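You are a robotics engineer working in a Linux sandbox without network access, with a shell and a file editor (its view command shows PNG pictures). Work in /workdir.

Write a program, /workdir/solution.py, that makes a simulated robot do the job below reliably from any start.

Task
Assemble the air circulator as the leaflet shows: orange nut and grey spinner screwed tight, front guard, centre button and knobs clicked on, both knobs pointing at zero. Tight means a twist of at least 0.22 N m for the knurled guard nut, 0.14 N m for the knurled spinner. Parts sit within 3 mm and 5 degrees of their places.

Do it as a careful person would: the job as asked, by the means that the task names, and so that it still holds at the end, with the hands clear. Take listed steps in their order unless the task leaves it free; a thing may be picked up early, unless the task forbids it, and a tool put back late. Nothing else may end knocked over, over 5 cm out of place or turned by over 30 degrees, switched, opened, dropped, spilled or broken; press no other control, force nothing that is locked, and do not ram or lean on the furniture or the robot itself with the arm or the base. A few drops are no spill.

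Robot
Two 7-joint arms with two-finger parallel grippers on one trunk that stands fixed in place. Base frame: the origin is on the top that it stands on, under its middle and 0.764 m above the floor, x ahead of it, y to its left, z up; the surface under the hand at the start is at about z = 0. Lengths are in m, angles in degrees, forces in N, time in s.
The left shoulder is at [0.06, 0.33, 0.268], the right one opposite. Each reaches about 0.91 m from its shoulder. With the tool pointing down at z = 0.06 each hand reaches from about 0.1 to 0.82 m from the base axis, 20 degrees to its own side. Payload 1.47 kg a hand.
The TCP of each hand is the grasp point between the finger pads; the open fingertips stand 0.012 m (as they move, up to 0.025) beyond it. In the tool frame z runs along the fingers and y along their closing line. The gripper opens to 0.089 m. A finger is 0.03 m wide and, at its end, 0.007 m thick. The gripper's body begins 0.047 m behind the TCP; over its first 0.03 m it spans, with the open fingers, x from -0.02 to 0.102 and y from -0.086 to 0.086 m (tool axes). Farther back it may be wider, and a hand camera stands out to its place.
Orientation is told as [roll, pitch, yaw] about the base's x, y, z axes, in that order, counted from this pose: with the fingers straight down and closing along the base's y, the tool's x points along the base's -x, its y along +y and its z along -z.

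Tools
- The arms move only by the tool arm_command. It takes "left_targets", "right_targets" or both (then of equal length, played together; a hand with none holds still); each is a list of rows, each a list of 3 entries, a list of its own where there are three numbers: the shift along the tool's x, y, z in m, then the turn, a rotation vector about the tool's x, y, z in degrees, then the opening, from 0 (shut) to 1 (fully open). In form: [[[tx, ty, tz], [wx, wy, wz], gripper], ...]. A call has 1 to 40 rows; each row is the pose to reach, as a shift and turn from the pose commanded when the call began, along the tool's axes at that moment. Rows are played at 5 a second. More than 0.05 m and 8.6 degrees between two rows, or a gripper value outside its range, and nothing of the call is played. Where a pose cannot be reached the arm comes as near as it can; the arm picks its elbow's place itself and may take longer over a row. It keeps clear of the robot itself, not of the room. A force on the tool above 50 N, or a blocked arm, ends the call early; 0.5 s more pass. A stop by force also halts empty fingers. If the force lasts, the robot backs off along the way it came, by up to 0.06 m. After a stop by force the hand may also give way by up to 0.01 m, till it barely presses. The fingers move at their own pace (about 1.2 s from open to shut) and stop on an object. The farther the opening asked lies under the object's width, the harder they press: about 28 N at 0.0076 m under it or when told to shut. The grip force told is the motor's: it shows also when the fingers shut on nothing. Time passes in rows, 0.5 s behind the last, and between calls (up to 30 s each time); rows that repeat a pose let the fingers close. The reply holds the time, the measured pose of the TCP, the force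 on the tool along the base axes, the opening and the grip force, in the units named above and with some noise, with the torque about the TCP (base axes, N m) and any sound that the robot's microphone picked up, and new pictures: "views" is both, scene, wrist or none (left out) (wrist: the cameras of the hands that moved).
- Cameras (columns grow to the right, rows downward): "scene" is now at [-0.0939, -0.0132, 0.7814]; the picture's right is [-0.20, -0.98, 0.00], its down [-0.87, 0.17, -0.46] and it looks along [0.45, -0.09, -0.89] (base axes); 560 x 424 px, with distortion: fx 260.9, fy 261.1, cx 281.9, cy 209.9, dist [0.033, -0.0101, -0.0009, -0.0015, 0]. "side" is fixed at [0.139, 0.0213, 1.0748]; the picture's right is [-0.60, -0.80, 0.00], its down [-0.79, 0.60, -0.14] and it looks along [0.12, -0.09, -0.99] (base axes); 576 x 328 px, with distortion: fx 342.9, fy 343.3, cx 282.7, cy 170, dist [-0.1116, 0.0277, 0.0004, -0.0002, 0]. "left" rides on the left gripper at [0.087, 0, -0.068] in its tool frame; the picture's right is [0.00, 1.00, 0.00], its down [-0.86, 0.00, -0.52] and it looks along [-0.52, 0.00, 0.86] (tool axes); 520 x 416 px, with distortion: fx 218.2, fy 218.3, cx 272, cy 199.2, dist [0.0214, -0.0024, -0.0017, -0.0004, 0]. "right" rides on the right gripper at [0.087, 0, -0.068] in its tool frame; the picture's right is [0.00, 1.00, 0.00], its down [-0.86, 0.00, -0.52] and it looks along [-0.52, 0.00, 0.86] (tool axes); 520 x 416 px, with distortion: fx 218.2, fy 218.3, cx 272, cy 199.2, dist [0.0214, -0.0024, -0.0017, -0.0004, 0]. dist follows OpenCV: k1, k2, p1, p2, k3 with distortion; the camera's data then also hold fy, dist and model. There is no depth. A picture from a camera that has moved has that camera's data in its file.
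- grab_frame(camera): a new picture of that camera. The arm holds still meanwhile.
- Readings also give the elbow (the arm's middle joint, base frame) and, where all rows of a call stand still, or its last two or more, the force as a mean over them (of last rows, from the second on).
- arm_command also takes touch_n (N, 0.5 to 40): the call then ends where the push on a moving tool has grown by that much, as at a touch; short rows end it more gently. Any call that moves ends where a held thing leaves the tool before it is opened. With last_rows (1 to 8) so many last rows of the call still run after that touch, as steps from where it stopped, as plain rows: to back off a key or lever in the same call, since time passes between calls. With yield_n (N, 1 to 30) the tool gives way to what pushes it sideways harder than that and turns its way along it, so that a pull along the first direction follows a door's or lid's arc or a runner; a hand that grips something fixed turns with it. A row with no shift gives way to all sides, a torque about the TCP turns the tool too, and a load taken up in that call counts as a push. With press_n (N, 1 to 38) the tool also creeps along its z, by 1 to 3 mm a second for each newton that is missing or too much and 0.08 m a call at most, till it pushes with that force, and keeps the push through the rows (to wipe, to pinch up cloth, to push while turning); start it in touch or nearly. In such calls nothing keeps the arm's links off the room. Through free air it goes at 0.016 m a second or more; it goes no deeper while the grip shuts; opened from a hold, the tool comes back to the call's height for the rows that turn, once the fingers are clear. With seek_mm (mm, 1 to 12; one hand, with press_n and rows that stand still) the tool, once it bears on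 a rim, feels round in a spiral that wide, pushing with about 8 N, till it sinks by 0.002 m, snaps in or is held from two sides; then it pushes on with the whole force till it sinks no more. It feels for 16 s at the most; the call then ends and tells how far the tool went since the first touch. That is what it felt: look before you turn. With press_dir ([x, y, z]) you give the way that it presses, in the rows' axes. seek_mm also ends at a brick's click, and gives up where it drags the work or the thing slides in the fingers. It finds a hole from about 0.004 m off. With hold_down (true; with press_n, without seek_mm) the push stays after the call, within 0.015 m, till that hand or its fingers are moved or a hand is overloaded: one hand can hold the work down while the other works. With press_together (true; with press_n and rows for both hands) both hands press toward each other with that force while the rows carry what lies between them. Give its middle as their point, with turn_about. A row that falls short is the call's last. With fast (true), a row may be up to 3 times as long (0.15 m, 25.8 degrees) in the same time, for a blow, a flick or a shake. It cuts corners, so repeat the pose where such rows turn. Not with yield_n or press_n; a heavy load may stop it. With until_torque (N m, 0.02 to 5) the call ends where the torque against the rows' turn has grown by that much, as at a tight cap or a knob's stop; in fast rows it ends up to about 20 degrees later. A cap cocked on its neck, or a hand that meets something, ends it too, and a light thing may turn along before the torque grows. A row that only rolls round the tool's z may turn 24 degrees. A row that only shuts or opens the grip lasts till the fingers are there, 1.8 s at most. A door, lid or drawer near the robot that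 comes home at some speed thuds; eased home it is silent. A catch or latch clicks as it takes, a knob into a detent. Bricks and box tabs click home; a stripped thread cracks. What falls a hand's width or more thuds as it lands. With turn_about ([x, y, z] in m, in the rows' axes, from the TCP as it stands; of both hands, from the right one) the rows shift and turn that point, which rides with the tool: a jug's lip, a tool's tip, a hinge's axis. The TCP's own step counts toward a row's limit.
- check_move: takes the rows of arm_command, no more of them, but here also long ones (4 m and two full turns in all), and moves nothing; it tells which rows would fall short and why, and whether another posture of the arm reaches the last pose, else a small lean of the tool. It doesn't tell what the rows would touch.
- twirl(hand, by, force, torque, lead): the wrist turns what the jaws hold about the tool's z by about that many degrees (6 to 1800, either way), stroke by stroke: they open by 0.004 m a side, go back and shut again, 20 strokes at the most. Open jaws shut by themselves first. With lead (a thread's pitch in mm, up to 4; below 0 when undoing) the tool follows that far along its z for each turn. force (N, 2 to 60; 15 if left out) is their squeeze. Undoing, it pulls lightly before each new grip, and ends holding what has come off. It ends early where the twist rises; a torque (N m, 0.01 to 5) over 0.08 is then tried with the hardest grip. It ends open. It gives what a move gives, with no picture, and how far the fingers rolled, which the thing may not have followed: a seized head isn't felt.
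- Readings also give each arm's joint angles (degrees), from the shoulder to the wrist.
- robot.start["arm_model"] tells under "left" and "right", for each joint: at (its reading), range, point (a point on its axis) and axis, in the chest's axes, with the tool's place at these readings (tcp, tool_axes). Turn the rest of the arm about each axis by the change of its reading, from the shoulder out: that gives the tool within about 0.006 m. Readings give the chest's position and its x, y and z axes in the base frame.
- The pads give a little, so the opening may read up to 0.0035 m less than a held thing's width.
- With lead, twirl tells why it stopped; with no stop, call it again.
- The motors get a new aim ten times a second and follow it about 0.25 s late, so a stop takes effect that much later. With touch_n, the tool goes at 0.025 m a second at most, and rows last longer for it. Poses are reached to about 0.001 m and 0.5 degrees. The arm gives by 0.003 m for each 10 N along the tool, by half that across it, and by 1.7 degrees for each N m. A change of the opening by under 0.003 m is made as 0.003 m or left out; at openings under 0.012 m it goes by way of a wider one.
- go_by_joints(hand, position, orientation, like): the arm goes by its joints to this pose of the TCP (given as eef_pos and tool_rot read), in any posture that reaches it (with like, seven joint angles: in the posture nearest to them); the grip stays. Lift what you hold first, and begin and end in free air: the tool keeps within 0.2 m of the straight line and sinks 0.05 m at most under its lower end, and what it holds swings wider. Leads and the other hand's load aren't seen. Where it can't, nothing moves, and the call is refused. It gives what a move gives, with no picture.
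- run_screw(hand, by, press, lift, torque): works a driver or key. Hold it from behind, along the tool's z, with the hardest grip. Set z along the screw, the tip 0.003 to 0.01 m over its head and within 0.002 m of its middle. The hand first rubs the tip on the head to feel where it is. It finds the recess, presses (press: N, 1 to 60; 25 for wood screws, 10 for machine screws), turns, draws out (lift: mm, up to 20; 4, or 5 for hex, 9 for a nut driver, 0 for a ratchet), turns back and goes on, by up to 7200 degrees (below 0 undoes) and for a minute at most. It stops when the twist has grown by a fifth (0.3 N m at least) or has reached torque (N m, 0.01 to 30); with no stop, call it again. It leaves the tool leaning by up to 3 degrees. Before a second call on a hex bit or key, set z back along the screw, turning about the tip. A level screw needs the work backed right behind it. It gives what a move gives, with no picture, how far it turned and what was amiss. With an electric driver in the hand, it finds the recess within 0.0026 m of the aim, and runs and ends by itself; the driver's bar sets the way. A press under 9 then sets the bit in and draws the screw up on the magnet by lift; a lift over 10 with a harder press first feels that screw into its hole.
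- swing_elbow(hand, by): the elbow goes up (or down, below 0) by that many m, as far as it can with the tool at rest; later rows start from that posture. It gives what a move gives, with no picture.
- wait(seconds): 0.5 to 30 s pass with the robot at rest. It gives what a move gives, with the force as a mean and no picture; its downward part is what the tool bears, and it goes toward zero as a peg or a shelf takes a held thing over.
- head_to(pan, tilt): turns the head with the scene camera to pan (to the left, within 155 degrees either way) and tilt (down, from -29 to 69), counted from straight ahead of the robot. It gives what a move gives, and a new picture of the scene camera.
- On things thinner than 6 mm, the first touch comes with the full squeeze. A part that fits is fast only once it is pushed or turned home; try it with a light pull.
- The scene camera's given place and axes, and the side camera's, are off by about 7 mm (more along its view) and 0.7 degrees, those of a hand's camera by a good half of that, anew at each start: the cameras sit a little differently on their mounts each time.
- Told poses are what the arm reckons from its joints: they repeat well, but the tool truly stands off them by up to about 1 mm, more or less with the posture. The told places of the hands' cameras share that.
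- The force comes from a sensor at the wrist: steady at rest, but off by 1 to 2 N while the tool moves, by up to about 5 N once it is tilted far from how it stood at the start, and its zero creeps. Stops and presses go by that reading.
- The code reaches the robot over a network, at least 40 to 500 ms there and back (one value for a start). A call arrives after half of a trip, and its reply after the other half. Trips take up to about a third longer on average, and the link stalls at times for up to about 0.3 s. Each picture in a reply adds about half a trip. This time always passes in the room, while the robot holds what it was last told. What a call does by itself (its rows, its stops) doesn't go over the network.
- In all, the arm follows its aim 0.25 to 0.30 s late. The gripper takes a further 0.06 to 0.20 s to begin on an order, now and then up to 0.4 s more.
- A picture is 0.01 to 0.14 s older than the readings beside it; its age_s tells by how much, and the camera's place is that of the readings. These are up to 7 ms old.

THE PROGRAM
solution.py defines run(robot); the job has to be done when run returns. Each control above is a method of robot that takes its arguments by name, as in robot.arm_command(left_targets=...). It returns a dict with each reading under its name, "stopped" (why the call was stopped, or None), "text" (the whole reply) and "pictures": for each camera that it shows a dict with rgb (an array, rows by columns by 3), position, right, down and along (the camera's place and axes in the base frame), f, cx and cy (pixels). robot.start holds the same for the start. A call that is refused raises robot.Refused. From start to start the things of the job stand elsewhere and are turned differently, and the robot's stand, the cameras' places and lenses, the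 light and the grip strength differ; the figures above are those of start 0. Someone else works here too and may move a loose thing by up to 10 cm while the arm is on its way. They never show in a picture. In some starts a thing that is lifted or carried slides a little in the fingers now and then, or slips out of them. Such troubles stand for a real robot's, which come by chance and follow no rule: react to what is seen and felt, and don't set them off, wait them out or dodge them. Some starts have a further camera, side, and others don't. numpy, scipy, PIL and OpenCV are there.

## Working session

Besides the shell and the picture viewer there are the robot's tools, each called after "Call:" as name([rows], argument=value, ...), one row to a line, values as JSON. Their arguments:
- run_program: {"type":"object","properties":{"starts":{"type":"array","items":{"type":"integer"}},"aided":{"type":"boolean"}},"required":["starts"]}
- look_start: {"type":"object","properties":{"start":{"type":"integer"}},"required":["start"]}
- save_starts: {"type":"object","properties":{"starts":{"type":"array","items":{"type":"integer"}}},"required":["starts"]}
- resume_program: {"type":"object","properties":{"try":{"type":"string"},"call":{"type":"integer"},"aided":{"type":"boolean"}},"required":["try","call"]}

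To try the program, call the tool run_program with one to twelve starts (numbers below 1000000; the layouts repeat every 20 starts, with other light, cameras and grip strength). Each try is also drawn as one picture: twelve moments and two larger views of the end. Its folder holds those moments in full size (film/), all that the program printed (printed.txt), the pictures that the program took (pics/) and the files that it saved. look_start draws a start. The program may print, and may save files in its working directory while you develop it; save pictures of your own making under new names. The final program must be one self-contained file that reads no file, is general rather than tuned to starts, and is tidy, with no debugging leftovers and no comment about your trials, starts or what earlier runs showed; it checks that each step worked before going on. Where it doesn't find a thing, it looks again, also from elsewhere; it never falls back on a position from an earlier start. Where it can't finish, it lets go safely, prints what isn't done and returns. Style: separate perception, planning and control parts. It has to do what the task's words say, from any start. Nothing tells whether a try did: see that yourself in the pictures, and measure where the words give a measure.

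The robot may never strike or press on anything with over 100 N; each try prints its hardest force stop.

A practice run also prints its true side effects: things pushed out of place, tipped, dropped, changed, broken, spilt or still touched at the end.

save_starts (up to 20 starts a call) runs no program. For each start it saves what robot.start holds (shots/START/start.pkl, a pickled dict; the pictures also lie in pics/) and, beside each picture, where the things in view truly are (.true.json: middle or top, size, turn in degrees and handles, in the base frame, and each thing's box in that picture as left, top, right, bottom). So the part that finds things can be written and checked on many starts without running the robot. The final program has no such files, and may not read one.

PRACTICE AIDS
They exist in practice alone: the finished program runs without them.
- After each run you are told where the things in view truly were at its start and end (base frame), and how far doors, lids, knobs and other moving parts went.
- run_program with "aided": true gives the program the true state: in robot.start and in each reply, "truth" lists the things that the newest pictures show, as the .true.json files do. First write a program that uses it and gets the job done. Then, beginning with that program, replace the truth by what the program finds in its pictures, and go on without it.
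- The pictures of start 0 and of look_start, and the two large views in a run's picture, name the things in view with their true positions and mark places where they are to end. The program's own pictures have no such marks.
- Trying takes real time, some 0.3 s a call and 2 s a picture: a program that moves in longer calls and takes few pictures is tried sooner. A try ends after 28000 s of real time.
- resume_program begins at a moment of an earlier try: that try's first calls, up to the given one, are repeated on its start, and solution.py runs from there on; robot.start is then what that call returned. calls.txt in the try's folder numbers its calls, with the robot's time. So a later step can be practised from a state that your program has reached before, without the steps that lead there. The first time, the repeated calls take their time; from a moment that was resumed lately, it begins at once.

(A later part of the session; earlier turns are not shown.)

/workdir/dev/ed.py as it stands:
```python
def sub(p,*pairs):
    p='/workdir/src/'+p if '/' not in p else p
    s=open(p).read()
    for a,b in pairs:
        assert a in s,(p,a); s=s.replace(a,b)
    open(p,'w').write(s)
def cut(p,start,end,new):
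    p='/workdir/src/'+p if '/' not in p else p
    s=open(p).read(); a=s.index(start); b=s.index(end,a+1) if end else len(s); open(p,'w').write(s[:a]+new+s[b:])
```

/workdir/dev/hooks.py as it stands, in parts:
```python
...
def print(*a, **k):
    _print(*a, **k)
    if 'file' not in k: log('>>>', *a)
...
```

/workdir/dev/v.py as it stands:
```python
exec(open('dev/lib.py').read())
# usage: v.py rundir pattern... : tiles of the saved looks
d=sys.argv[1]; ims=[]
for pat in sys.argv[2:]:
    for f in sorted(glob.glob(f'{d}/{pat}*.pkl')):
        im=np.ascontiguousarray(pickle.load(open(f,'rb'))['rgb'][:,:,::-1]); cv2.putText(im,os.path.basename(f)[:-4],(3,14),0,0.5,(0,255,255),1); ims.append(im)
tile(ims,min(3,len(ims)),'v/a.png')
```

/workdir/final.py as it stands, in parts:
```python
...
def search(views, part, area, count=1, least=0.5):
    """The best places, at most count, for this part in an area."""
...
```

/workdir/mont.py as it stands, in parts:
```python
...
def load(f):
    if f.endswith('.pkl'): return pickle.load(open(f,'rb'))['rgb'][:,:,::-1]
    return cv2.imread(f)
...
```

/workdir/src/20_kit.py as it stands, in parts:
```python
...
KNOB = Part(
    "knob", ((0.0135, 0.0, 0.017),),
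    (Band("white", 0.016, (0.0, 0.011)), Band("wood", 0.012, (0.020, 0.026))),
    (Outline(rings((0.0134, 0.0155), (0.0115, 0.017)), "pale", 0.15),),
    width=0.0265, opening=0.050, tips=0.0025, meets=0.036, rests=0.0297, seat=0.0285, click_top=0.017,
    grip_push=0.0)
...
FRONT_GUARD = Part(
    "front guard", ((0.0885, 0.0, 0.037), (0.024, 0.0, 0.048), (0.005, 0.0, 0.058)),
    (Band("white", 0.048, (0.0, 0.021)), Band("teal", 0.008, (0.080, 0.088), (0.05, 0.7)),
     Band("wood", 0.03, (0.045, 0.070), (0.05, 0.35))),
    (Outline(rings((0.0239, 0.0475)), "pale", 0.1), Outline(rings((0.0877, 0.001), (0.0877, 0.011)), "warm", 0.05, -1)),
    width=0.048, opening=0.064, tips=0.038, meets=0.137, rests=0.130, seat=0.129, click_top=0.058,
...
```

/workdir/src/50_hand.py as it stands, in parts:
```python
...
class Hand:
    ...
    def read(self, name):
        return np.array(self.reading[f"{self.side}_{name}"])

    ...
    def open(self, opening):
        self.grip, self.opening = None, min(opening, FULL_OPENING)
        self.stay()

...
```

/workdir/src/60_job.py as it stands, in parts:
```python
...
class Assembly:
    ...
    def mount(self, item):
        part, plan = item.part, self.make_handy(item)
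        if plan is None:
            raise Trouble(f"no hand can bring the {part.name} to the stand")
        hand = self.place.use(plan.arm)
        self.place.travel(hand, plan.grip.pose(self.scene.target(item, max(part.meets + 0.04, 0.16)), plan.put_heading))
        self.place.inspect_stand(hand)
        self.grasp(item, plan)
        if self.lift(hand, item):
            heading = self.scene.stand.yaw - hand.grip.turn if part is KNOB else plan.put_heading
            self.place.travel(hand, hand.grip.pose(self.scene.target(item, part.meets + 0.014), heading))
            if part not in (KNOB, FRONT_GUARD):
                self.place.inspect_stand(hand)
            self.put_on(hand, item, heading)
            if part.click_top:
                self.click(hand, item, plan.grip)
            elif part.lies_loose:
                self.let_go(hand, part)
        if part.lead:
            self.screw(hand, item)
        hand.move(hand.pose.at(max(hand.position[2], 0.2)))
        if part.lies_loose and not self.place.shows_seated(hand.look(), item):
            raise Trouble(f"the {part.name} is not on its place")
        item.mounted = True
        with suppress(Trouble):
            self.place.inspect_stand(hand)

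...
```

```bash
cd /workdir && grep -n 'rear' runs/038_start86/log.txt | grep -v 'go_by\|mount.put_on.put_on\|ease' | cut -c1-150 | tail -32; grep -n -A1 'rear_inspect\|rear_mount' runs/038_start86/log.txt | cut -c1-150 | tail -12
```

```text
287: 355.6 l rear:put_on.put_on.feel arm_co14  [ 0.4066 -0.0073  0.1724] h-40.0 l-0.1 F[-0.2  0.4 -0.9] Mz0.0 g0.0032 q3 10 stopped in row 5 (left han
288: 357.9 l rear:put_on.put_on.press arm_co8 3.0 [ 0.4077 -0.0068  0.1707] h-39.9 l-0.1 F[0.5 0.8 1.8] Mz0.01 g0.0036 q3 10
289: 360.1 l rear:put_on.put_on.press arm_co8 3.0 [ 0.4079 -0.0065  0.1697] h-39.8 l-0.2 F[0.8 0.8 2.6] Mz0.01 g0.0036 q3 10
290: 362.5 l rear:put_on.put_on.press arm_co8 3.0 [ 0.4079 -0.0064  0.1695] h-39.8 l-0.2 F[0.9 0.8 2.4] Mz0.03 g0.0036 q3 10
294: 368.4 l rear:put_on.put_on.feel arm_co14  [ 0.4035 -0.0049  0.1717] h-40.0 l-0.5 F[-0.2  0.5 -0.6] Mz-0.01 g0.0036 q3 10 stopped in row 6 (left h
295: 370.7 l rear:put_on.put_on.press arm_co8 3.0 [ 0.4033 -0.0052  0.1708] h-39.9 l-0.4 F[-0.1  1.   2.7] Mz-0.03 g0.0036 q3 10
296: 373.0 l rear:put_on.put_on.press arm_co8 3.0 [ 0.4033 -0.0052  0.1706] h-39.9 l-0.4 F[0.2 1.  2.3] Mz0.0 g0.0036 q3 10
300: 378.9 l rear:put_on.put_on.feel arm_co14  [ 0.407  -0.0051  0.1714] h-39.9 l-0.1 F[ 0.   0.2 -0.4] Mz0.0 g0.0036 q3 10 stopped in row 6 (left han
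301: 381.2 l rear:put_on.put_on.press arm_co8 3.0 [ 0.4073 -0.005   0.1701] h-40.0 l-0.5 F[0.9 0.2 2. ] Mz0.03 g0.0036 q3 10
302: 383.5 l rear:put_on.put_on.press arm_co8 3.0 [ 0.4076 -0.0049  0.1696] h-40.1 l-0.5 F[0.7 0.6 2.2] Mz0.01 g0.0036 q3 10
303: 385.8 l rear:put_on.put_on.press arm_co8 3.0 [ 0.4073 -0.005   0.1693] h-40.0 l-0.5 F[0.8 0.7 2.2] Mz0.04 g0.0036 q3 10
307: 391.6 l rear:put_on.put_on.feel arm_co14  [ 0.4045 -0.0067  0.1725] h-40.1 l-0.0 F[-0.2  0.4 -0.9] Mz-0.01 g0.0032 q3 10 stopped in row 6 (left h
308: 394.0 l rear:put_on.put_on.press arm_co8 3.0 [ 0.4039 -0.0059  0.1707] h-39.5 l-0.2 F[0.2 0.5 1.9] Mz0.0 g0.0036 q3 10
309: 396.2 l rear:put_on.put_on.press arm_co8 3.0 [ 0.4041 -0.0059  0.1704] h-39.5 l-0.2 F[-0.2  0.8  2.1] Mz-0.01 g0.0036 q3 10
313: 402.0 l rear:put_on.put_on.feel arm_co14  [ 0.4057 -0.0045  0.1725] h-40.1 l-0.1 F[-0.6 -0.1 -0.6] Mz-0.01 g0.0032 q3 10 stopped in row 5 (left h
314: 404.3 l rear:put_on.put_on.press arm_co8 3.0 [ 0.406  -0.0045  0.1699] h-39.9 l-0.1 F[-0.2  0.3  1.5] Mz0.0 g0.0036 q3 10
315: 406.6 l rear:put_on.put_on.press arm_co8 3.0 [ 0.4064 -0.0044  0.1693] h-39.9 l-0.2 F[-0.1  0.7  1.9] Mz0.0 g0.0036 q3 10
316: 408.9 l rear:put_on.put_on.press arm_co8 3.0 [ 0.4063 -0.0044  0.1691] h-39.9 l-0.2 F[0.  0.3 2.1] Mz0.01 g0.0036 q3 10
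320: 414.8 l rear:put_on.put_on.feel arm_co14  [ 0.4045 -0.0073  0.1723] h-40.0 l-0.4 F[-0.5  0.3 -0.4] Mz0.0 g0.0032 q3 11 stopped in row 5 (left han
321: 417.1 l rear:put_on.put_on.press arm_co8 3.0 [ 0.4041 -0.0073  0.1705] h-40.0 l-0.5 F[0.1 1.1 2.6] Mz-0.02 g0.0036 q3 11
322: 419.4 l rear:put_on.put_on.press arm_co8 3.0 [ 0.4041 -0.0073  0.1703] h-40.0 l-0.5 F[0.2 1.  2.3] Mz0.0 g0.0036 q3 11
326: 425.2 l rear:put_on.put_on.feel arm_co14  [ 0.4079 -0.0087  0.171 ] h-39.9 l-0.3 F[ 0.2  0.1 -1.1] Mz0.05 g0.0032 q3 11 stopped in row 5 (left ha
327: 427.5 l rear:put_on.put_on.press arm_co8 3.0 [ 0.408  -0.0086  0.1657] h-39.5 l-0.4 F[ 0.7 -0.1 -1.2] Mz0.09 g0.0032 q3 11
328: 429.8 l rear:put_on.put_on.press arm_co8 3.0 [ 0.4092 -0.0086  0.1571] h-39.6 l-0.3 F[0.6 0.9 1.7] Mz0.01 g0.0032 q3 11
329: 432.1 l rear:put_on.put_on.press arm_co8 3.0 [ 0.4093 -0.0084  0.1563] h-39.6 l-0.3 F[1.  0.6 1.7] Mz0.04 g0.0036 q3 11
330: 434.4 l rear:put_on.put_on.press arm_co8 3.0 [ 0.4094 -0.008   0.1558] h-39.5 l-0.3 F[0.5 0.1 2.4] Mz0.07 g0.0036 q3 11
331: 436.7 l rear:put_on.put_on.press arm_co8 3.0 [ 0.4096 -0.0083  0.156 ] h-39.6 l-0.3 F[0.5 0.4 2.3] Mz0.06 g0.0036 q3 11
333: 440.3 l rear:mount.let_go arm_co1  [ 0.4093 -0.008   0.1556] h-39.6 l-0.7 F[-0.5  0.1 -0.5] Mz0.0 g0.02 q3 11
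334: 441.6 l rear:mount.let_go arm_co3  [ 0.4092 -0.0078  0.1964] h-39.6 l-0.7 F[-0.5  0.  -1. ] Mz0.0 g0.02 q3 11
335: 442.5 l rear:mount arm_co1  [ 0.4097 -0.0079  0.1994] h-39.6 l-0.3 F[-0.2  0.1 -0.6] Mz0.0 g0.02 q3 11
336:       look 042_rear_mount.pkl 
338:       look 043_rear_inspect_stand.pkl 
253:       look 037_rear_inspect_stand.pkl 
254-        stand [ 0.3568 -0.0709  0.009 ] yaw -0.7 q0.79 err [-0.2 -0.9  0. ] -0.7 tilt 0
--
274:       look 041_rear_inspect_stand.pkl held est-true [ 0.5777 -0.7343  0.5969] tilt 0 yaw 1.3
275-        stand [ 0.3523 -0.0676  0.009 ] yaw -0.4 q0.90 err [-4.7  2.4  0. ] -0.4 tilt 0
--
336:       look 042_rear_mount.pkl 
337-        seated True
338:       look 043_rear_inspect_stand.pkl 
339-        stand [ 0.3548 -0.0696  0.009 ] yaw -0.4 q0.55 err [-2.2  0.4  0. ] -0.4 tilt 0
```

```bash
cd /workdir && python - <<'E'
import glob,re,os
import numpy as np
rows={}
for d in sorted(glob.glob('runs/038_*')):
    L=open(d+'/log.txt').read().splitlines(); prev=None
    for i,l in enumerate(L):
        m=re.search(r'stand \[.*q([\d.]+) err \[(.*?)\]',l)
        if m and 'look' in L[i-1]:
            e=np.array([float(x) for x in m.group(2).split()])[:2]
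            name=L[i-1].split()[1].split('_')[1]
            if 'held' in L[i-1]:
                h=np.array([float(x) for x in re.search(r'est-true \[(.*?)\]',L[i-1]).group(1).split()])[:2]
                rows.setdefault(name,[]).append(f"{np.linalg.norm(e-h):.1f}/{np.linalg.norm(prev-h):.1f}")
            prev=e
for k,v in rows.items(): print(k,' '.join(v))
E
python dev/v.py runs/038_start86 037 041; grep -n "def stand_outlines" -A16 src/42_scene.py; cat src/32_fit.py
```

```text
rear 2.1/1.2 0.8/0.7 2.8/2.3 3.5/3.0 0.4/0.4 2.2/2.8 6.1/0.8 3.5/1.4 3.9/4.0 4.4/2.0 4.3/2.4 0.6/0.6
guard 1.9/2.4 1.3/1.0 1.1/1.2 1.8/2.2 1.1/1.3 2.2/1.9 0.9/0.9 1.6/1.3 2.2/2.4 1.5/1.5 0.6/0.6 0.9/0.5
rotor 0.3/0.4 0.9/0.9 1.9/2.0 1.3/1.4 2.2/2.0 2.3/2.3 1.1/1.1 1.1/1.2 2.4/2.4 1.7/2.0 1.0/1.6 1.3/1.0
spinner 1.3/1.3 0.6/0.4 1.6/1.8 0.4/0.4 1.3/1.2 1.7/2.0 2.1/2.0 1.8/1.9 1.8/1.6 2.2/2.3 0.6/0.9 2.3/2.0
centre 2.4/2.1 1.2/1.2 1.4/1.2 1.3/1.6 0.5/0.6 1.6/1.8 2.1/2.2 1.6/1.7 1.3/1.5 1.6/1.7 0.7/0.3 0.6/0.8
98:    def stand_outlines(self):
99-        """The edges that show of the stand and of what is on it, in the stand's frame."""
100-        plate_edge, boss_edge = STAND.outlines
101-        cover = STAND.hull()
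102-        outlines = [replace(plate_edge, cover=cover[cover[:, 2] > STAND_DECK]), boss_edge]
103-        for item in self.items:
104-            if item.mounted:
105-                part = item.part
106-                if part is REAR_GUARD:
107-                    outlines = [boss_edge]
108-                elif part is not KNOB:
109-                    outlines = [edge for edge in outlines if edge.points[:, 0].max() > part.radius]
110-                outlines += [edge.shifted(item.socket + part.seat * UP) for edge in part.outlines if not edge.hole]
111-        return outlines
112-
113-    @property
114-    def guarded(self):


def contour(view, outline, place, count=60):
    """Points of the thing that lie on this outline in the picture, and their outward normals."""
    pixels = view.project(place.to_base(outline.points))
    hull = cv2.convexHull(pixels.astype(np.float32), returnPoints=False)[:, 0]
    loop = np.append(hull, hull[0])
    run = np.append(0.0, np.cumsum(np.linalg.norm(np.diff(pixels[loop], axis=0), axis=1)))
    count = int(np.clip(run[-1] / 2.5, 12, 2 * count))
    stops = np.linspace(0.0, run[-1], count, endpoint=False)
    points = np.stack([np.interp(stops, run, axis) for axis in outline.points[loop].T], 1)
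    pixels = view.project(place.to_base(points))
    along = np.roll(pixels, -1, 0) - np.roll(pixels, 1, 0)
    normals = along[:, ::-1] * (1, -1) / np.maximum(np.linalg.norm(along, axis=1, keepdims=True), 1e-9)
    return points, pixels, normals * np.sign(np.sum(normals * (pixels - pixels.mean(0))))


def trace(view, outline, place, reach):
    """Finds the edge near each point of an outline: the points, pixels, normals and the count looked at."""
    points, pixels, normals = contour(view, outline, place)
    offsets = np.arange(-reach - 2.0, reach + 2.01, 0.25)
    lines = pixels[:, None] + offsets[:, None] * normals[:, None]
    seen = view.sample(view.clear, lines).min(1) > 0.99
    if outline.cover is not None:
        cover = cv2.convexHull(view.project(place.to_base(outline.cover)).astype(np.float32))
        seen &= [cv2.pointPolygonTest(cover, pixel.tolist(), True) < -3.0 for pixel in pixels]
    profiles = outline.sense * view.sample(view.map(outline.channel), lines)
    fall = -4.0 * ndimage.gaussian_filter1d(profiles, 2.0, axis=1, order=1, mode="nearest")
    peaks = (fall > np.roll(fall, 1, 1)) & (fall >= np.roll(fall, -1, 1)) & (np.abs(offsets) <= reach)
    merit = np.where(peaks, fall, 0.0) * (1.0 - 0.5 * (offsets / reach) ** 2).clip(0.0)
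    best = merit.argmax(1).clip(1, len(offsets) - 2)
    before, peak, after = (fall[np.arange(len(best)), best + k] for k in (-1, 0, 1))
    shift = offsets[best] + 0.125 * (before - after) / np.minimum(before - 2 * peak + after, -1e-9)
    found = seen & (merit.max(1) > 0.0) & (peak > outline.contrast)
    return points[found], (pixels + shift[:, None] * normals)[found], normals[found], int(seen.sum())


def misses(view, place, edges):
    points, pixels, normals, _ = edges
    return np.sum(normals * (view.project(place.to_base(points)) - pixels), 1)


def pull_in(view, outlines, place, radius):
    """Shifts a place, by up to radius, to where the outlines lie best on edges of the picture."""
    step = max(view.pixel_size(place.position), radius / 70)
    ticks = np.arange(-radius, radius + step / 2, step)
    shifts = np.stack(np.meshgrid(ticks, ticks, [0.0]), -1).reshape(-1, 3)
    score = np.zeros(len(shifts))
    for outline in outlines:
        points, _, normals = contour(view, outline, place, 24)
        pixels = view.project(place.to_base(points) + shifts[:, None])
        image = view.map(outline.channel)
        fall = outline.sense * (view.sample(image, pixels - 1.2 * normals) - view.sample(image, pixels + 1.2 * normals))
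        score += np.mean(np.tanh(fall / (6 * outline.contrast)) * view.sample(view.clear, pixels), 1)
    return replace(place, position=place.position + shifts[score.argmax()])


def fit(views, outlines, place, level=0.02, height=1e-5, yaw=1e-3, tilt=1e-3, mount=None):
    """Refines a place to the edges in these views; level to tilt say how far it may be off.

    With a mount, the camera's place on the hand is refined too, and that array is changed.
    """
    free = np.hstack([level * np.ones(2), height, yaw, tilt, [] if mount is None else [0.004] * 3 + [0.007] * 3])
    state = np.zeros(len(free))

    def apply(state):
        if mount is not None:
            mount[:] = state[5:] * free[5:]
            for view in views:
                view.remount(mount)
        return place.moved(state[:5] * free[:5])

    def errors(state):
        moved = apply(state)
        return np.concatenate([misses(view, moved, edges) for view, edges in traced] + [0.5 * state])

    if mount is not None:
        state[5:] = mount / free[5:]
    for reach in (3.0, 2.0, 1.5) if mount is None else (9.0, 6.0, 3.0, 2.0, 1.5):
        moved = apply(state)
        traced = [(view, trace(view, outline, moved, reach)) for view in views for outline in outlines]
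        state = least_squares(errors, state, loss="cauchy", f_scale=0.3 * reach, max_nfev=12).x
    tolerance = max(0.8, 0.0006 / views[0].pixel_size(place.position))
    hits = np.sum(np.abs(errors(state)[:-len(state)]) < tolerance)
    looked = sum(edges[3] for _, edges in traced)
    return replace(apply(state), quality=float(hits / max(looked, 20)))


def recognise(view, part, area, count=1, height=1e-5):
    """Places in an area where both the colours and the outlines of this part show."""
    found = []
    for guess in search([view], part, area, count + 2, least=0.65):
        if part is STAND:
            guess = replace(guess, yaw=stand_bearing([view], guess.position))
        place = fit([view], part.outlines, pull_in(view, part.outlines, guess, 0.008),
                    height=height, yaw=3.0 if part is STAND else 1e-3)
        if place.quality > 0.5:
            found.append(replace(place, quality=place.quality * guess.quality))
    return sorted(found, key=lambda place: -place.quality)[:count]
```

View /workdir/v/a.png

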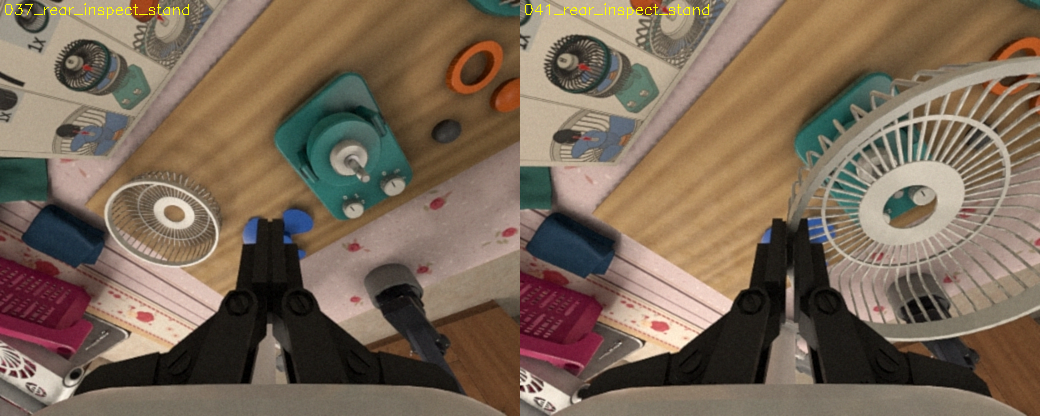

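```bash
cd /workdir && python - <<'E'
exec(open('dev/ed.py').read())
sub('src/60_job.py',
("""            if part not in (KNOB, FRONT_GUARD):
""","""            if part is not KNOB and not part.rim_grip:
"""))
E
cat src/20_kit.py src/42_scene.py src/44_planner.py; cat dev/hooks.py | head -120
```

```text
# ---------------------------------------------------------------------------------------------
# The kit. Each part's frame has its origin at the middle of its foot; the stand's lies under the
# shaft, with x pointing from the knobs to the motor, which is the way to the dials' zero.
# ---------------------------------------------------------------------------------------------

@dataclass(frozen=True)
class Outline:
    """A convex edge of a part; the channel is higher inside it (sense 1) or outside (sense -1)."""
    points: np.ndarray
    channel: str
    contrast: float
    sense: float = 1.0
    hole: bool = False
    cover: np.ndarray = None    # corners of a body that may hide it

    def shifted(self, shift):
        return replace(self, points=self.points + shift)


@dataclass(frozen=True)
class Band:
    """A ring round a part's axis, and the shares of a colour there that count as none and as all."""
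    colour: str
    z: float
    radii: tuple
    shares: tuple = (0.3, 1.0)


@dataclass(frozen=True, eq=False)
class Part:
    name: str
    body: tuple              # cylinders (radius, bottom, top, perhaps a bore) that enclose it
    bands: tuple
    outlines: tuple
    width: float = 0.0       # between the fingers
    opening: float = 0.0     # of the fingers as they come down
    tips: float = 0.0        # height of the fingertips over the foot in the grip
    rim_grip: float = 0.0    # from the axis to the grip, if it is taken by its wall
    meets: float = 0.0       # height of its foot over the stand's where the two can first touch,
    rests: float = 0.0       # where it rests when put on loosely,
    seat: float = 0.0        # and where it is home
    click_top: float = 0.0   # for a push fit: height of the face to push on
    grip_push: float = 17.0  # and the hardest push that the grip on it bears
    lead: float = 0.0        # for a thread: its pitch in mm
    twist: float = 0.0       # and the torque to tighten it with, in N m

    @property
    def radius(self):
        return max(cylinder[0] for cylinder in self.body)

    @property
    def height(self):
        return max(cylinder[2] for cylinder in self.body)

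    @property
    def lies_loose(self):
        return not self.lead and not self.click_top

    def hull(self):
        return np.vstack([rings((radius, bottom), (radius, top))[::4] for radius, bottom, top, *_ in self.body])


def rings(*profile):
    return np.array([r * unit(angle) + z * UP for r, z in profile for angle in range(0, 360, 5)])


def plate(back, front, side, corner, heights):
    centres = [(front - corner, side - corner), (back + corner, side - corner),
               (back + corner, corner - side), (front - corner, corner - side)]
    return np.array([at_height(centre, z) + corner * unit(90 * quarter + angle) for z in heights
                     for quarter, centre in enumerate(centres) for angle in range(0, 91, 10)])


BOARD_TOP, BOARD_HALF = 0.009, np.array([0.17, 0.38])
STAND_BACK, STAND_FRONT, STAND_SIDE, STAND_DECK = -0.1312, 0.055, 0.064, 0.028
PINS = (np.array([-0.1071, 0.0311, 0.0]), np.array([-0.1071, -0.0311, 0.0]))

STAND = Part(
    "stand", ((0.042, 0.0, 0.090), (0.0165, 0.090, 0.108), (0.005, 0.108, 0.146)),
    (Band("white", 0.107, (0.006, 0.014), (0.2, 0.9)), Band("teal", 0.09, (0.026, 0.036), (0.4, 1.0))),
    (Outline(plate(STAND_BACK, STAND_FRONT, STAND_SIDE, 0.023, (0.0238, 0.0128)), "cool", 0.08),
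     Outline(rings((0.016, 0.1063), (0.0163, 0.090)), "red", 0.08)))
KNOB = Part(
    "knob", ((0.0135, 0.0, 0.017),),
    (Band("white", 0.016, (0.0, 0.011)), Band("wood", 0.012, (0.020, 0.026))),
    (Outline(rings((0.0134, 0.0155), (0.0115, 0.017)), "pale", 0.15),),
    width=0.0265, opening=0.050, tips=0.0025, meets=0.036, rests=0.0297, seat=0.0285, click_top=0.017,
    grip_push=0.0)
REAR_GUARD = Part(
    "rear guard", ((0.060, 0.0, 0.003), (0.072, 0.003, 0.015, 0.055), (0.0835, 0.015, 0.046, 0.074)),
    (Band("white", 0.003, (0.020, 0.031)), Band("wood", 0.0, (0.0, 0.012), (0.1, 0.8)),
     Band("white", 0.046, (0.078, 0.084), (0.1, 0.8)), Band("wood", 0.01, (0.040, 0.070), (0.05, 0.4))),
    (Outline(rings((0.0175, 0.003)), "pale", 0.15, -1, True), Outline(rings((0.0337, 0.003)), "pale", 0.15),
     Outline(rings((0.0828, 0.046)), "pale", 0.15)),
    width=0.0045, opening=0.030, tips=0.035, rim_grip=0.081, meets=0.146, rests=0.090, seat=0.090)
NUT = Part(
    "guard nut", ((0.026, 0.0, 0.012),),
    (Band("orange", 0.012, (0.018, 0.025), (0.2, 1.0)), Band("orange", 0.012, (0.0, 0.010), (0.8, 0.0)),
     Band("orange", 0.012, (0.034, 0.040), (0.6, 0.0))),
    (Outline(rings((0.026, 0.012)), "warm", 0.05), Outline(rings((0.0168, 0.012)), "warm", 0.05, -1, True)),
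    width=0.052, opening=0.072, tips=0.002, meets=0.146, rests=0.100, seat=0.093, lead=1.2, twist=0.29)
ROTOR = Part(
    "rotor", ((0.067, 0.0, 0.019), (0.020, 0.0, 0.026)),
    (Band("blue", 0.026, (0.007, 0.019), (0.2, 1.0)), Band("blue", 0.015, (0.030, 0.055), (0.2, 0.7)),
     Band("blue", 0.015, (0.070, 0.082), (0.4, 0.0))),
    (Outline(rings((0.004, 0.026)), "pale", 0.15, -1, True), Outline(rings((0.0197, 0.026)), "pale", 0.08)),
    width=0.040, opening=0.060, tips=0.020, meets=0.146, rests=0.109, seat=0.109)
SPINNER = Part(
    "spinner", ((0.015, 0.0, 0.020),),
    (Band("dark", 0.015, (0.0, 0.011)), Band("wood", 0.010, (0.022, 0.028))),
    (Outline(rings((0.015, 0.001), (0.0151, 0.012), (0.011, 0.0172), (0.005, 0.0195)), "red", 0.04, -1),),
    width=0.0297, opening=0.055, tips=0.0055, meets=0.146, rests=0.140, seat=0.135, lead=1.0, twist=0.20)
FRONT_GUARD = Part(
    "front guard", ((0.0885, 0.0, 0.037), (0.024, 0.0, 0.048), (0.005, 0.0, 0.058)),
    (Band("white", 0.048, (0.0, 0.021)), Band("teal", 0.008, (0.080, 0.088), (0.05, 0.7)),
     Band("wood", 0.03, (0.045, 0.070), (0.05, 0.35))),
    (Outline(rings((0.0239, 0.0475)), "pale", 0.1), Outline(rings((0.0877, 0.001), (0.0877, 0.011)), "warm", 0.05, -1)),
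    width=0.048, opening=0.064, tips=0.038, meets=0.137, rests=0.130, seat=0.129, click_top=0.058,
    grip_push=38.0)
BUTTON = Part(
    "centre button", ((0.019, 0.0, 0.015),),
    (Band("orange", 0.011, (0.0, 0.015)), Band("orange", 0.011, (0.026, 0.032), (0.5, 0.0))),
    (Outline(rings((0.0191, 0.0098), (0.011, 0.0135)), "warm", 0.05),),
    width=0.0375, opening=0.060, tips=0.0025, meets=0.187, rests=0.1795, seat=0.178, click_top=0.015)


@dataclass(frozen=True)
class Solid:
    """An upright obstacle: a rectangle widened by a radius, between two heights; it may be a tube."""
    area: Area
    radius: float
    bottom: float
    top: float
    bore: float = -1.0

    def level_gap(self, points):
        outside = np.maximum(np.abs(self.area.place.to_local(points)[..., :2]) - self.area.half, 0.0)
        return np.sqrt(outside[..., 0] ** 2 + outside[..., 1] ** 2) - self.radius

    def distance(self, points):
        gap = self.level_gap(points)
        level = np.maximum(np.maximum(gap, self.bore - self.radius - gap), 0.0)
        upright = np.maximum(np.maximum(points[..., 2] - self.top, self.bottom - points[..., 2]), 0.0)
        return np.sqrt(level ** 2 + upright ** 2)


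def cylinders(part, foot):
    return [Solid(around(foot, 0.0), radius, foot[2] + bottom, foot[2] + top, *bore)
            for radius, bottom, top, *bore in part.body]


def block(place, xs, ys, top):
    middle = Place(place.to_base(np.array([np.mean(xs), np.mean(ys), 0.0])), place.yaw)
    return Solid(Area(middle, np.abs([xs[1] - xs[0], ys[1] - ys[0]]) / 2), 0.0, -1.0, place.position[2] + top)


@dataclass(eq=False)
class Item:
    """One piece of the kit: where it goes in the stand's frame, and where it lies until then."""
    part: Part
    socket: np.ndarray
    place: Place = None
    turns: float = 0.0    # how far it is screwed on
    mounted: bool = False


class Scene:
    """What is known of the workplace."""

    def __init__(self):
        self.board = None
        self.stand = None
        self.held = None    # the item that was grasped last
        self.items = [Item(KNOB, pin) for pin in PINS] + [
            Item(part, np.zeros(3)) for part in (REAR_GUARD, NUT, ROTOR, SPINNER, FRONT_GUARD, BUTTON)]

    def loose(self):
        return [item for item in self.items if not item.mounted]

    def due(self, item):
        return item is self.loose()[0]

    def target(self, item, height):
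        return self.stand.to_base(item.socket + height * UP)

    def on_socket(self, item):
        return level_distance(item.place.position, self.target(item, 0.0)) < 0.005

    @property
    def deck(self):
        middle = np.array([(STAND_BACK + STAND_FRONT) / 2, 0.0, STAND_DECK])
        return Area(Place(self.stand.to_base(middle), self.stand.yaw), np.array([STAND_FRONT - middle[0], STAND_SIDE]))

    def ground(self, point):
        """The height of the surface under a point."""
        return max([0.0] + [area.place.position[2] for area in (self.board, self.deck) if area.inset(point) > 0.0])

    def solids(self, without=None, ahead=False):
        """The obstacles; with ahead, also the parts that will be on the stand before this item's turn."""
        solids = cylinders(STAND, self.stand.position) + [
            block(self.stand, (STAND_BACK, STAND_FRONT), (-STAND_SIDE, STAND_SIDE), STAND_DECK),
            block(self.stand, (-0.022, 0.022), (-0.058, 0.058), 0.080)]
        for item in self.items:
            if item is without:
                ahead = False
                continue
            if item.mounted or ahead:
                solids += cylinders(item.part, self.target(item, item.part.seat))
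            if not item.mounted and item.place is not None:
                solids += cylinders(item.part, item.place.position)
        return solids + self.surroundings()

    def surroundings(self):
        """Room left for what stands round the board: the leaflet behind it, tools at its ends."""
        place, (depth, length) = self.board.place, self.board.half
        behind = [block(place, (depth + gap, 1.0), (-1.5, 1.5), top)
                  for gap, top in ((0.01, 0.07), (0.05, 0.16), (0.10, 0.27))]
        beside = [block(place, (-depth, 1.0), (side * (length + gap), side * 1.5), top)
                  for gap, top in ((0.02, 0.07), (0.15, 0.24)) for side in (-1, 1)]
        return behind + beside

    def stand_outlines(self):
        """The edges that show of the stand and of what is on it, in the stand's frame."""
        plate_edge, boss_edge = STAND.outlines
        cover = STAND.hull()
        outlines = [replace(plate_edge, cover=cover[cover[:, 2] > STAND_DECK]), boss_edge]
        for item in self.items:
            if item.mounted:
                part = item.part
                if part is REAR_GUARD:
                    outlines = [boss_edge]
                elif part is not KNOB:
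                    outlines = [edge for edge in outlines if edge.points[:, 0].max() > part.radius]
                outlines += [edge.shifted(item.socket + part.seat * UP) for edge in part.outlines if not edge.hole]
        return outlines

    @property
    def guarded(self):
        """Whether the rear guard is on, which hides the stand's foot."""
        return any(item.mounted and item.part is REAR_GUARD for item in self.items)


@dataclass(frozen=True)
class Grip:
    """How an upright part sits in the hand; foot runs from the TCP to its foot, x along the heading."""
    part: Part
    lean: float
    foot: np.ndarray
    turn: float = 0.0    # the part's yaw, counted from the heading

    @classmethod
    def nominal(cls, part, lean, side):
        fingers = Pose(np.zeros(3), 0.0, lean).axes @ [0.005 * np.sign(lean), 0.0, fingertip(part.width)]
        height = part.tips + 0.010 * abs(np.sin(np.radians(lean)))
        return cls(part, lean, fingers + [0.0, side * part.rim_grip, -height])

    def taken(self, pose, place):
        """The grip that comes about with the hand in this pose; the jaws centre the part between them."""
        along, _, height = about_z(-pose.heading) @ (place.position - pose.position)
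        return replace(self, lean=pose.lean, foot=np.array([along, self.foot[1], height]),
                       turn=wrap(place.yaw - pose.heading))

    def pose(self, foot, heading):
        return Pose(foot - about_z(heading) @ self.foot, heading, self.lean)

    def place(self, pose):
        return Place(pose.position + about_z(pose.heading) @ self.foot, pose.heading + self.turn)

    def points(self):
        """The part's hull, in the tool frame."""
        return (self.part.hull() + self.foot) @ Pose(np.zeros(3), 0.0, self.lean).axes


@dataclass(frozen=True)
class Plan:
    arm: Arm
    grip: Grip
    pick_heading: float
    put_heading: float
    cost: float


def hand_points(opening, grip=None):
    points = [block_points(faces, 0.016) for faces in finger_blocks(opening) + BODY_BLOCKS[1:]]
    return np.vstack(points + ([] if grip is None else [grip.points()]))


def clearance(poses, points, solids, shifts=np.zeros((1, 1, 3)), enough=0.025):
    """For each pose, and over these shifts of it, the least distance from tool points to solids."""
    cloud = np.array([pose.position + points @ pose.axes.T for pose in poses])[:, None] + shifts[:, :, None]
    cloud = cloud.reshape(len(poses), -1, 3)
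    room = np.full(len(poses), enough)
    middle = cloud.mean((0, 1))
    spread = np.linalg.norm((cloud - middle)[..., :2], axis=2).max()
    heights = cloud[..., 2].min(0)
    for solid in solids:
        if solid.level_gap(middle) < spread + enough:
            room = np.minimum(room, solid.distance(cloud[:, heights < solid.top + enough]).min(1, initial=enough))
    return room


class Planner:
    """Chooses the hand, the grip and the headings with which a part is taken and put."""

    HEADINGS = np.arange(0.0, 360.0, 10.0)
    LEANS = (0.0, 7.0, -7.0, 13.0, -13.0, 19.0, -19.0, 26.0, -26.0)
    APPROACH = np.array([0.0, 0.025, 0.06, 0.10])

    def __init__(self, arms, scene):
        self.arms, self.scene = arms, scene

    def reachable(self, arm, poses):
        other = next(other for other in self.arms if other is not arm)
        cameras = [pose.position + 0.1 * pose.axes[:, 0] for pose in poses]
        apart = [other.radius(pose.position) > 0.25 and other.radius(camera) > 0.19 and arm.radius(camera) > 0.14
                 for pose, camera in zip(poses, cameras)]
        return arm.solve(poses)[1] & apart

    def costs(self, arm, poses, opening, solids, along_tool):
        """What speaks against each pose and the way to it; infinite where it cannot be used."""
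        ways = np.array([-pose.axes[:, 2] if along_tool else UP for pose in poses])
        above = [pose.shifted(self.APPROACH[-1] * way) for pose, way in zip(poses, ways)]
        usable = np.flatnonzero(self.reachable(arm, poses + above).reshape(2, -1).all(0))
        costs = np.full(len(poses), np.inf)
        if len(usable):
            points = hand_points(opening)
            lowest = poses[0].position[2] + (points @ poses[0].axes[2]).min()
            room = clearance([poses[k] for k in usable], points, [solid for solid in solids if solid.top > lowest],
                             ways[usable, None] * self.APPROACH[:, None])
            roll = np.array([arm.roll(poses[k]) for k in usable])
            stretch = max(arm.radius(poses[0].position) - 0.5, 0.0)
            cost = 3.0 * ramp(room, 0.02, 0.0) ** 2 + 0.2 * (roll / 90.0) ** 2 + 8.0 * stretch
            costs[usable] = np.where(room > 0.003, cost, np.inf)
        return costs

    def transfer(self, item, start, goal, turn, solids, goal_solids, leans):
        """The best way to bring a part from start to goal; turn fixes how far it has to turn."""
        part, best = item.part, None
        for lean in leans:
            burden = 0.0 if lean == 0 else 0.6 + abs(lean) / 15.0
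            if best is not None and best.cost <= burden:
                break
            for arm in self.arms:
                for side in (1.0, -1.0) if part.rim_grip else (0.0,):
                    grip = Grip.nominal(part, lean, side)
                    put_headings = self.HEADINGS + (turn or 0.0)
                    picks = self.costs(arm, [grip.pose(start, h) for h in self.HEADINGS], part.opening, solids, True)
                    if np.isinf(picks).all():
                        continue
                    puts = self.costs(arm, [grip.pose(goal, h) for h in put_headings],
                                      part.width + 0.016, goal_solids, False)
                    pick, put = (picks.argmin(), puts.argmin()) if turn is None else [(picks + puts).argmin()] * 2
                    cost = burden + picks[pick] + puts[put]
                    if cost < (np.inf if best is None else best.cost):
                        best = Plan(arm, grip, self.HEADINGS[pick], put_headings[put], cost)
        return best

    def mounting(self, item, place=None):
        """The plan that takes an item from its place to the stand as it will be by its turn, or None."""
        place, part = place or item.place, item.part
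        solids = self.scene.solids(item, ahead=True)
        turn = wrap(self.scene.stand.yaw - place.yaw) if part is KNOB else None
        return self.transfer(item, place.position, self.scene.target(item, part.seat), turn, solids, solids,
                             self.LEANS[:1] if part.lead else self.LEANS)

    def free_spots(self, item, near):
        """Spots on the board with room for the part and the fingers, the handiest first."""
        part, scene = item.part, self.scene
        spots = scene.board.grown(-part.radius - 0.02).grid(0.01).reshape(-1, 3)
        room = np.min([solid.level_gap(spots) for solid in scene.solids(item, ahead=True)], 0) - part.radius
        from_bases = np.min([np.linalg.norm((spots - arm.base)[:, :2], axis=1) for arm in self.arms], 0)
        from_shaft = np.linalg.norm(spots - scene.stand.position, axis=1)
        cost = (np.linalg.norm(spots - at_height(near, BOARD_TOP), axis=1) + 0.4 * ramp(room, 0.04, 0.0)
                + 1.0 * ramp(from_bases, 0.25, 0.19) + 0.5 * ramp(from_shaft, 0.18, 0.12))
        chosen = []
        for index in np.argsort(cost):
            if room[index] > 0.008 and all(level_distance(spots[index], spot) > 0.035 for spot in chosen):
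                chosen.append(spots[index])
                if len(chosen) == 5:
                    break
        return chosen

    def relocation(self, item):
        """A plan and a spot to put an awkwardly lying item where it can be mounted from, or None."""
        solids, options = self.scene.solids(item), []
        for spot in self.free_spots(item, item.place.position):
            plan = self.transfer(item, item.place.position, spot, None, solids, solids, self.LEANS)
            if plan is None:
                continue
            onward = self.mounting(item, Place(spot, item.place.yaw + plan.put_heading - plan.pick_heading))
            options.append((10.0 if onward is None else onward.cost, plan, spot))
            if options[-1][0] < 1.2:
                break
        return min(options, key=lambda option: option[0], default=None)

    def setting_down(self, arm, grip, item):
        """A free spot on the board for a held item, and the hand's heading there."""
        solids, options = self.scene.solids(item), []
        for spot in self.free_spots(item, item.place.position) + self.free_spots(item, arm.base + 0.3 * unit(0.0)):
            costs = self.costs(arm, [grip.pose(spot, h) for h in self.HEADINGS], item.part.width + 0.016, solids, False)
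            options.append((costs.min(), spot, self.HEADINGS[costs.argmin()]))
            if costs.min() < 1.0:
                break
        return min(options, key=lambda option: option[0])[1:]

    def push(self, arm, item, heading):
        """A pose, near this heading, in which the shut fingertips bear on the middle of an item's top."""
        top, solids = self.scene.target(item, item.part.rests + item.part.click_top), self.scene.solids(item)
        for lean in self.LEANS:
            lowest_edge = np.array([0.013 * np.sign(lean), 0.0, fingertip(0.0)])
            poses = [Pose(top, heading + turn, lean) for turn in self.HEADINGS]
            poses = [pose.shifted(-pose.axes @ lowest_edge) for pose in poses]
            costs = self.costs(arm, poses, 0.0, solids, False) + np.abs(wrap(self.HEADINGS)) / 60.0
            if np.isfinite(costs.min()):
                return poses[costs.argmin()]
        return None

    def transit_height(self, poses, points, solids):
        """The lowest height of the TCP at which it passes through these poses clear of everything."""
        for z in np.arange(min(poses[0].position[2], poses[-1].position[2]), 0.42, 0.015):
            if clearance([pose.at(z) for pose in poses], points, solids).min() > 0.024:
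                return z
        return 0.42

    def viewpoint(self, arm, point, roll):
        """A pose over this point, or as near to it as the arm gets upright."""
        azimuth = arm.azimuth(point)
        shifts = sorted(np.arange(-0.3, 0.31, 0.02), key=abs)
        poses = [Pose(point + shift * unit(azimuth), azimuth + roll) for shift in shifts]
        fine = self.reachable(arm, poses) & [0.22 < arm.radius(pose.position) < 0.58 for pose in poses]
        return poses[fine.argmax()]


# ---- development hooks ----
import pickle, sys, time, traceback
np.set_printoptions(precision=4, suppress=True, linewidth=220)
_LOG = open('log.txt', 'w'); _N = [0, 0]; _CUR = {}
def log(*a): print(*a, file=_LOG, flush=True)
_print = print
def print(*a, **k):
    _print(*a, **k)
    if 'file' not in k: log('>>>', *a)
def _where():
    f = sys._getframe(2); names = []
    while f:
        n = f.f_code.co_name
        if n in ('grasp', 'lift', 'find', 'free', 'shows_seated', 'look_at_stand', 'put_down', 'put_on', 'click', 'screw', 'mount', 'calibrate', 'inspect_stand', 'locate', 'board_view', 'park', 'travel', 'let_go', 'recover', 'feel', 'press', 'ease', 'held_change', 'check', 'shift_stand', 'tighten', 'push_home', 'verify', 'aim', 'close_on'): names.append(n)
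        if 'item' in f.f_locals and hasattr(f.f_locals['item'], 'part') and 'item' not in _CUR: _CUR['item'] = f.f_locals['item']
        f = f.f_back
    it = _CUR.pop('item', None)
    return (it.part.name.split()[0] if it else '-'), '.'.join(names[::-1][-3:])
_call = Hand.call
def call(self, tool, may_stop=False, **kw):
    w = _where(); _N[0] += 1
    try: return _call(self, tool, may_stop, **kw)
    except Refusal as e:
        log('   REFUSED', tool, e); raise
    finally:
        r = self.reading; rows = kw.get(self.side + '_targets')
        extra = [l[:110] for l in r['text'].split('\n') if not l.startswith(('clock', 'left_', 'right_', 'chest', 'head pan', 'left joints', 'right joints', 'taken', 'truth', 'stops so far'))]
        p = self.pose
        log(f"{r['clock']:6.1f} {self.side[0]} {w[0]}:{w[1]} {tool[:6]}{len(rows) if rows else ''}", kw.get('press_n', ''), p.position, f"h{p.heading:.1f} l{p.lean:.1f} F{self.read('contact_force').round(1)} Mz{self.read('moment')[2]} g{self.gap} q3 {self.read('joint angles')[2]:.0f}", *extra)
Hand.call = call
class _Spy:
    def __init__(s, robot): s.r = robot; s.last = None
    def __getattr__(s, k): return getattr(s.r, k)
    def grab_frame(s, **kw): s.last = s.r.grab_frame(**kw); return s.last
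_look = Hand.look
def look(self):
    v = _look(self); w = _where(); _N[1] += 1
    d = dict(v.picture); d.update(hand=self.side, tcp=self.position, axes=self.axes, gap=self.gap, truth=self.robot.last.get('truth'), mount=self.mount.copy(),
                                  grip=None if self.grip is None else (self.grip.part.name, self.grip.lean, self.grip.foot, self.grip.turn), wood=v.wood)
    sc = _JOB[0].scene
    d['scene'] = dict(stand=(sc.stand.position, sc.stand.yaw), items=[(i.part.name, None if i.place is None else (i.place.position, i.place.yaw), i.mounted) for i in sc.items])
    name = f'{_N[1]:03d}_{w[0]}_{w[1].split(".")[-1]}.pkl'; pickle.dump(d, open(name, 'wb')); v.truth = d['truth']; _CUR['view'] = v
    t = ''
    if self.grip is not None and d['truth']:
        T = _truth(v, self.grip.part, self.grip.place(self.pose).position)
        if T: t = f'held est-true {(self.grip.place(self.pose).position - T.position) * 1e3} tilt {T.tilt} yaw {wrap(self.grip.place(self.pose).yaw - T.yaw):.1f}'
    log('       look', name, t); return v
Hand.look = look
_KEY = {'stand': 'motor', 'knob': 'knob', 'rear guard': 'rear fan', 'guard nut': 'nut', 'rotor': 'rotor', 'spinner': 'spinner', 'front guard': 'front fan', 'centre button': 'button'}
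def _truth(v, part, near):
    out = []
    for t in v.truth or []:
        if _KEY[part.name] in t['name']:
            y = t['yaw'] + 90; c = np.array(t['centre'])
            if part.name == 'stand': c = c + 0.038 * unit(y)
            if part.name == 'rotor': c = c + about_z(y) @ [0.0031, 0.0037, 0]
            out.append(Place(at_height(c, t['foot_top_z'][0]), y, t['tilt']))
    return min(out, key=lambda p: level_distance(p.position, near), default=None)
def _report(tag, part, p):
    if p is None: return log('       ', tag, 'NONE')
    T = _truth(_CUR['view'], part, p.position)
    log('       ', tag, p.position, f'yaw {p.yaw:.1f} q{p.quality:.2f}', f'err {((p.position - T.position) * 1e3).round(1)} {wrap(p.yaw - T.yaw):.1f} tilt {T.tilt}' if T else '')
def _wrap(cls, name, after):
    f = getattr(cls, name)
    def g(self, *a, **k):
        r = f(self, *a, **k); after(self, r, *a); return r
    g.__name__ = name; setattr(cls, name, g)
_wrap(Workplace, 'locate', lambda s, r, hand, item, *a: _report('locate', item.part, r))
_wrap(Workplace, 'inspect_stand', lambda s, r, *a: _report('stand', STAND, s.scene.stand))
_wrap(Workplace, 'find', lambda s, r, hand, item, *a: _report('found', item.part, item.place))
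_wrap(Workplace, 'shows_seated', lambda s, r, *a: log('        seated', r))
_wrap(Workplace, 'calibrate', lambda s, r, hand: (_report('calibrated', STAND, s.scene.stand), log('        mount', hand.mount, r)))
_wrap(Workplace, 'identify', lambda s, r, *a: log('        items', [(i.part.name[:5], None if i.place is None else (i.place.position[:2].round(3).tolist(), round(i.place.quality, 2))) for i in s.scene.loose()], s.scene.board))
def _plan(p): return None if p is None else f'{p.arm.side} lean {p.grip.lean} pick {p.pick_heading:.0f} put {p.put_heading:.0f} cost {p.cost:.1f}'
_wrap(Assembly, 'make_handy', lambda s, r, item: log('        PLAN', item.part.name, _plan(r)))
_wrap(Planner, 'relocation', lambda s, r, item: log('        RELOC', item.part.name, r and (round(r[0], 1), _plan(r[1]), r[2])))
_put_on = Assembly.put_on
def put_on(self, hand, item, heading):
    if item.part in (KNOB, FRONT_GUARD): hand.look()
    return _put_on(self, hand, item, heading)
Assembly.put_on = put_on
_wrap(Assembly, 'close_on', lambda s, r, hand, *a: hand.look())
_JOB = []
_init = Assembly.__init__
def init(self, robot): _JOB.append(self); _init(self, robot)
Assembly.__init__ = init
_run = run
def run(robot):
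    t0 = time.process_time(); t1 = time.time()
    try: _run(_Spy(robot))
    except Exception: log(traceback.format_exc()); raise
    finally: _print('cpu %.0f real %.0f calls %d looks %d' % (time.process_time() - t0, time.time() - t1, *_N))
```

```bash
cd /workdir && ls v | head -30; ls *.png 2>/dev/null; python - <<'E'
import pickle,glob,cv2,numpy as np
# find views in which the leaflet is large
best=[]
for p in glob.glob('runs/038_start*/0*.pkl')[:900]:
    d=pickle.load(open(p,'rb'))
    c=np.array([0.635,0.0,0.133])
    t=[x for x in d['truth'] or [] if 'leaflet' in x['name']]
    if not t: continue
    v=np.array(t[0]['centre'])-np.array(d['position'])
    a=v@np.array(d['along'])/np.linalg.norm(v)
    best.append((a/np.linalg.norm(v)**0.3,p))
best.sort(reverse=True); print(best[:4])
d=pickle.load(open(best[0][1],'rb'))
cv2.imwrite('v/a.png',cv2.resize(d['rgb'],None,fx=2.5,fy=2.5,interpolation=cv2.INTER_CUBIC)[...,::-1])
E
```

```text
a.png
b.png
m.png
m2.png
sc0.png
sc1.png
[(np.float64(1.269032989265583), 'runs/038_start75/001_-_calibrate.pkl'), (np.float64(1.257052795801128), 'runs/038_start63/013_-_calibrate.pkl'), (np.float64(1.1945463833456016), 'runs/038_start63/012_-_calibrate.pkl'), (np.float64(1.1769903587270365), 'runs/038_start63/002_-_calibrate.pkl')]
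```

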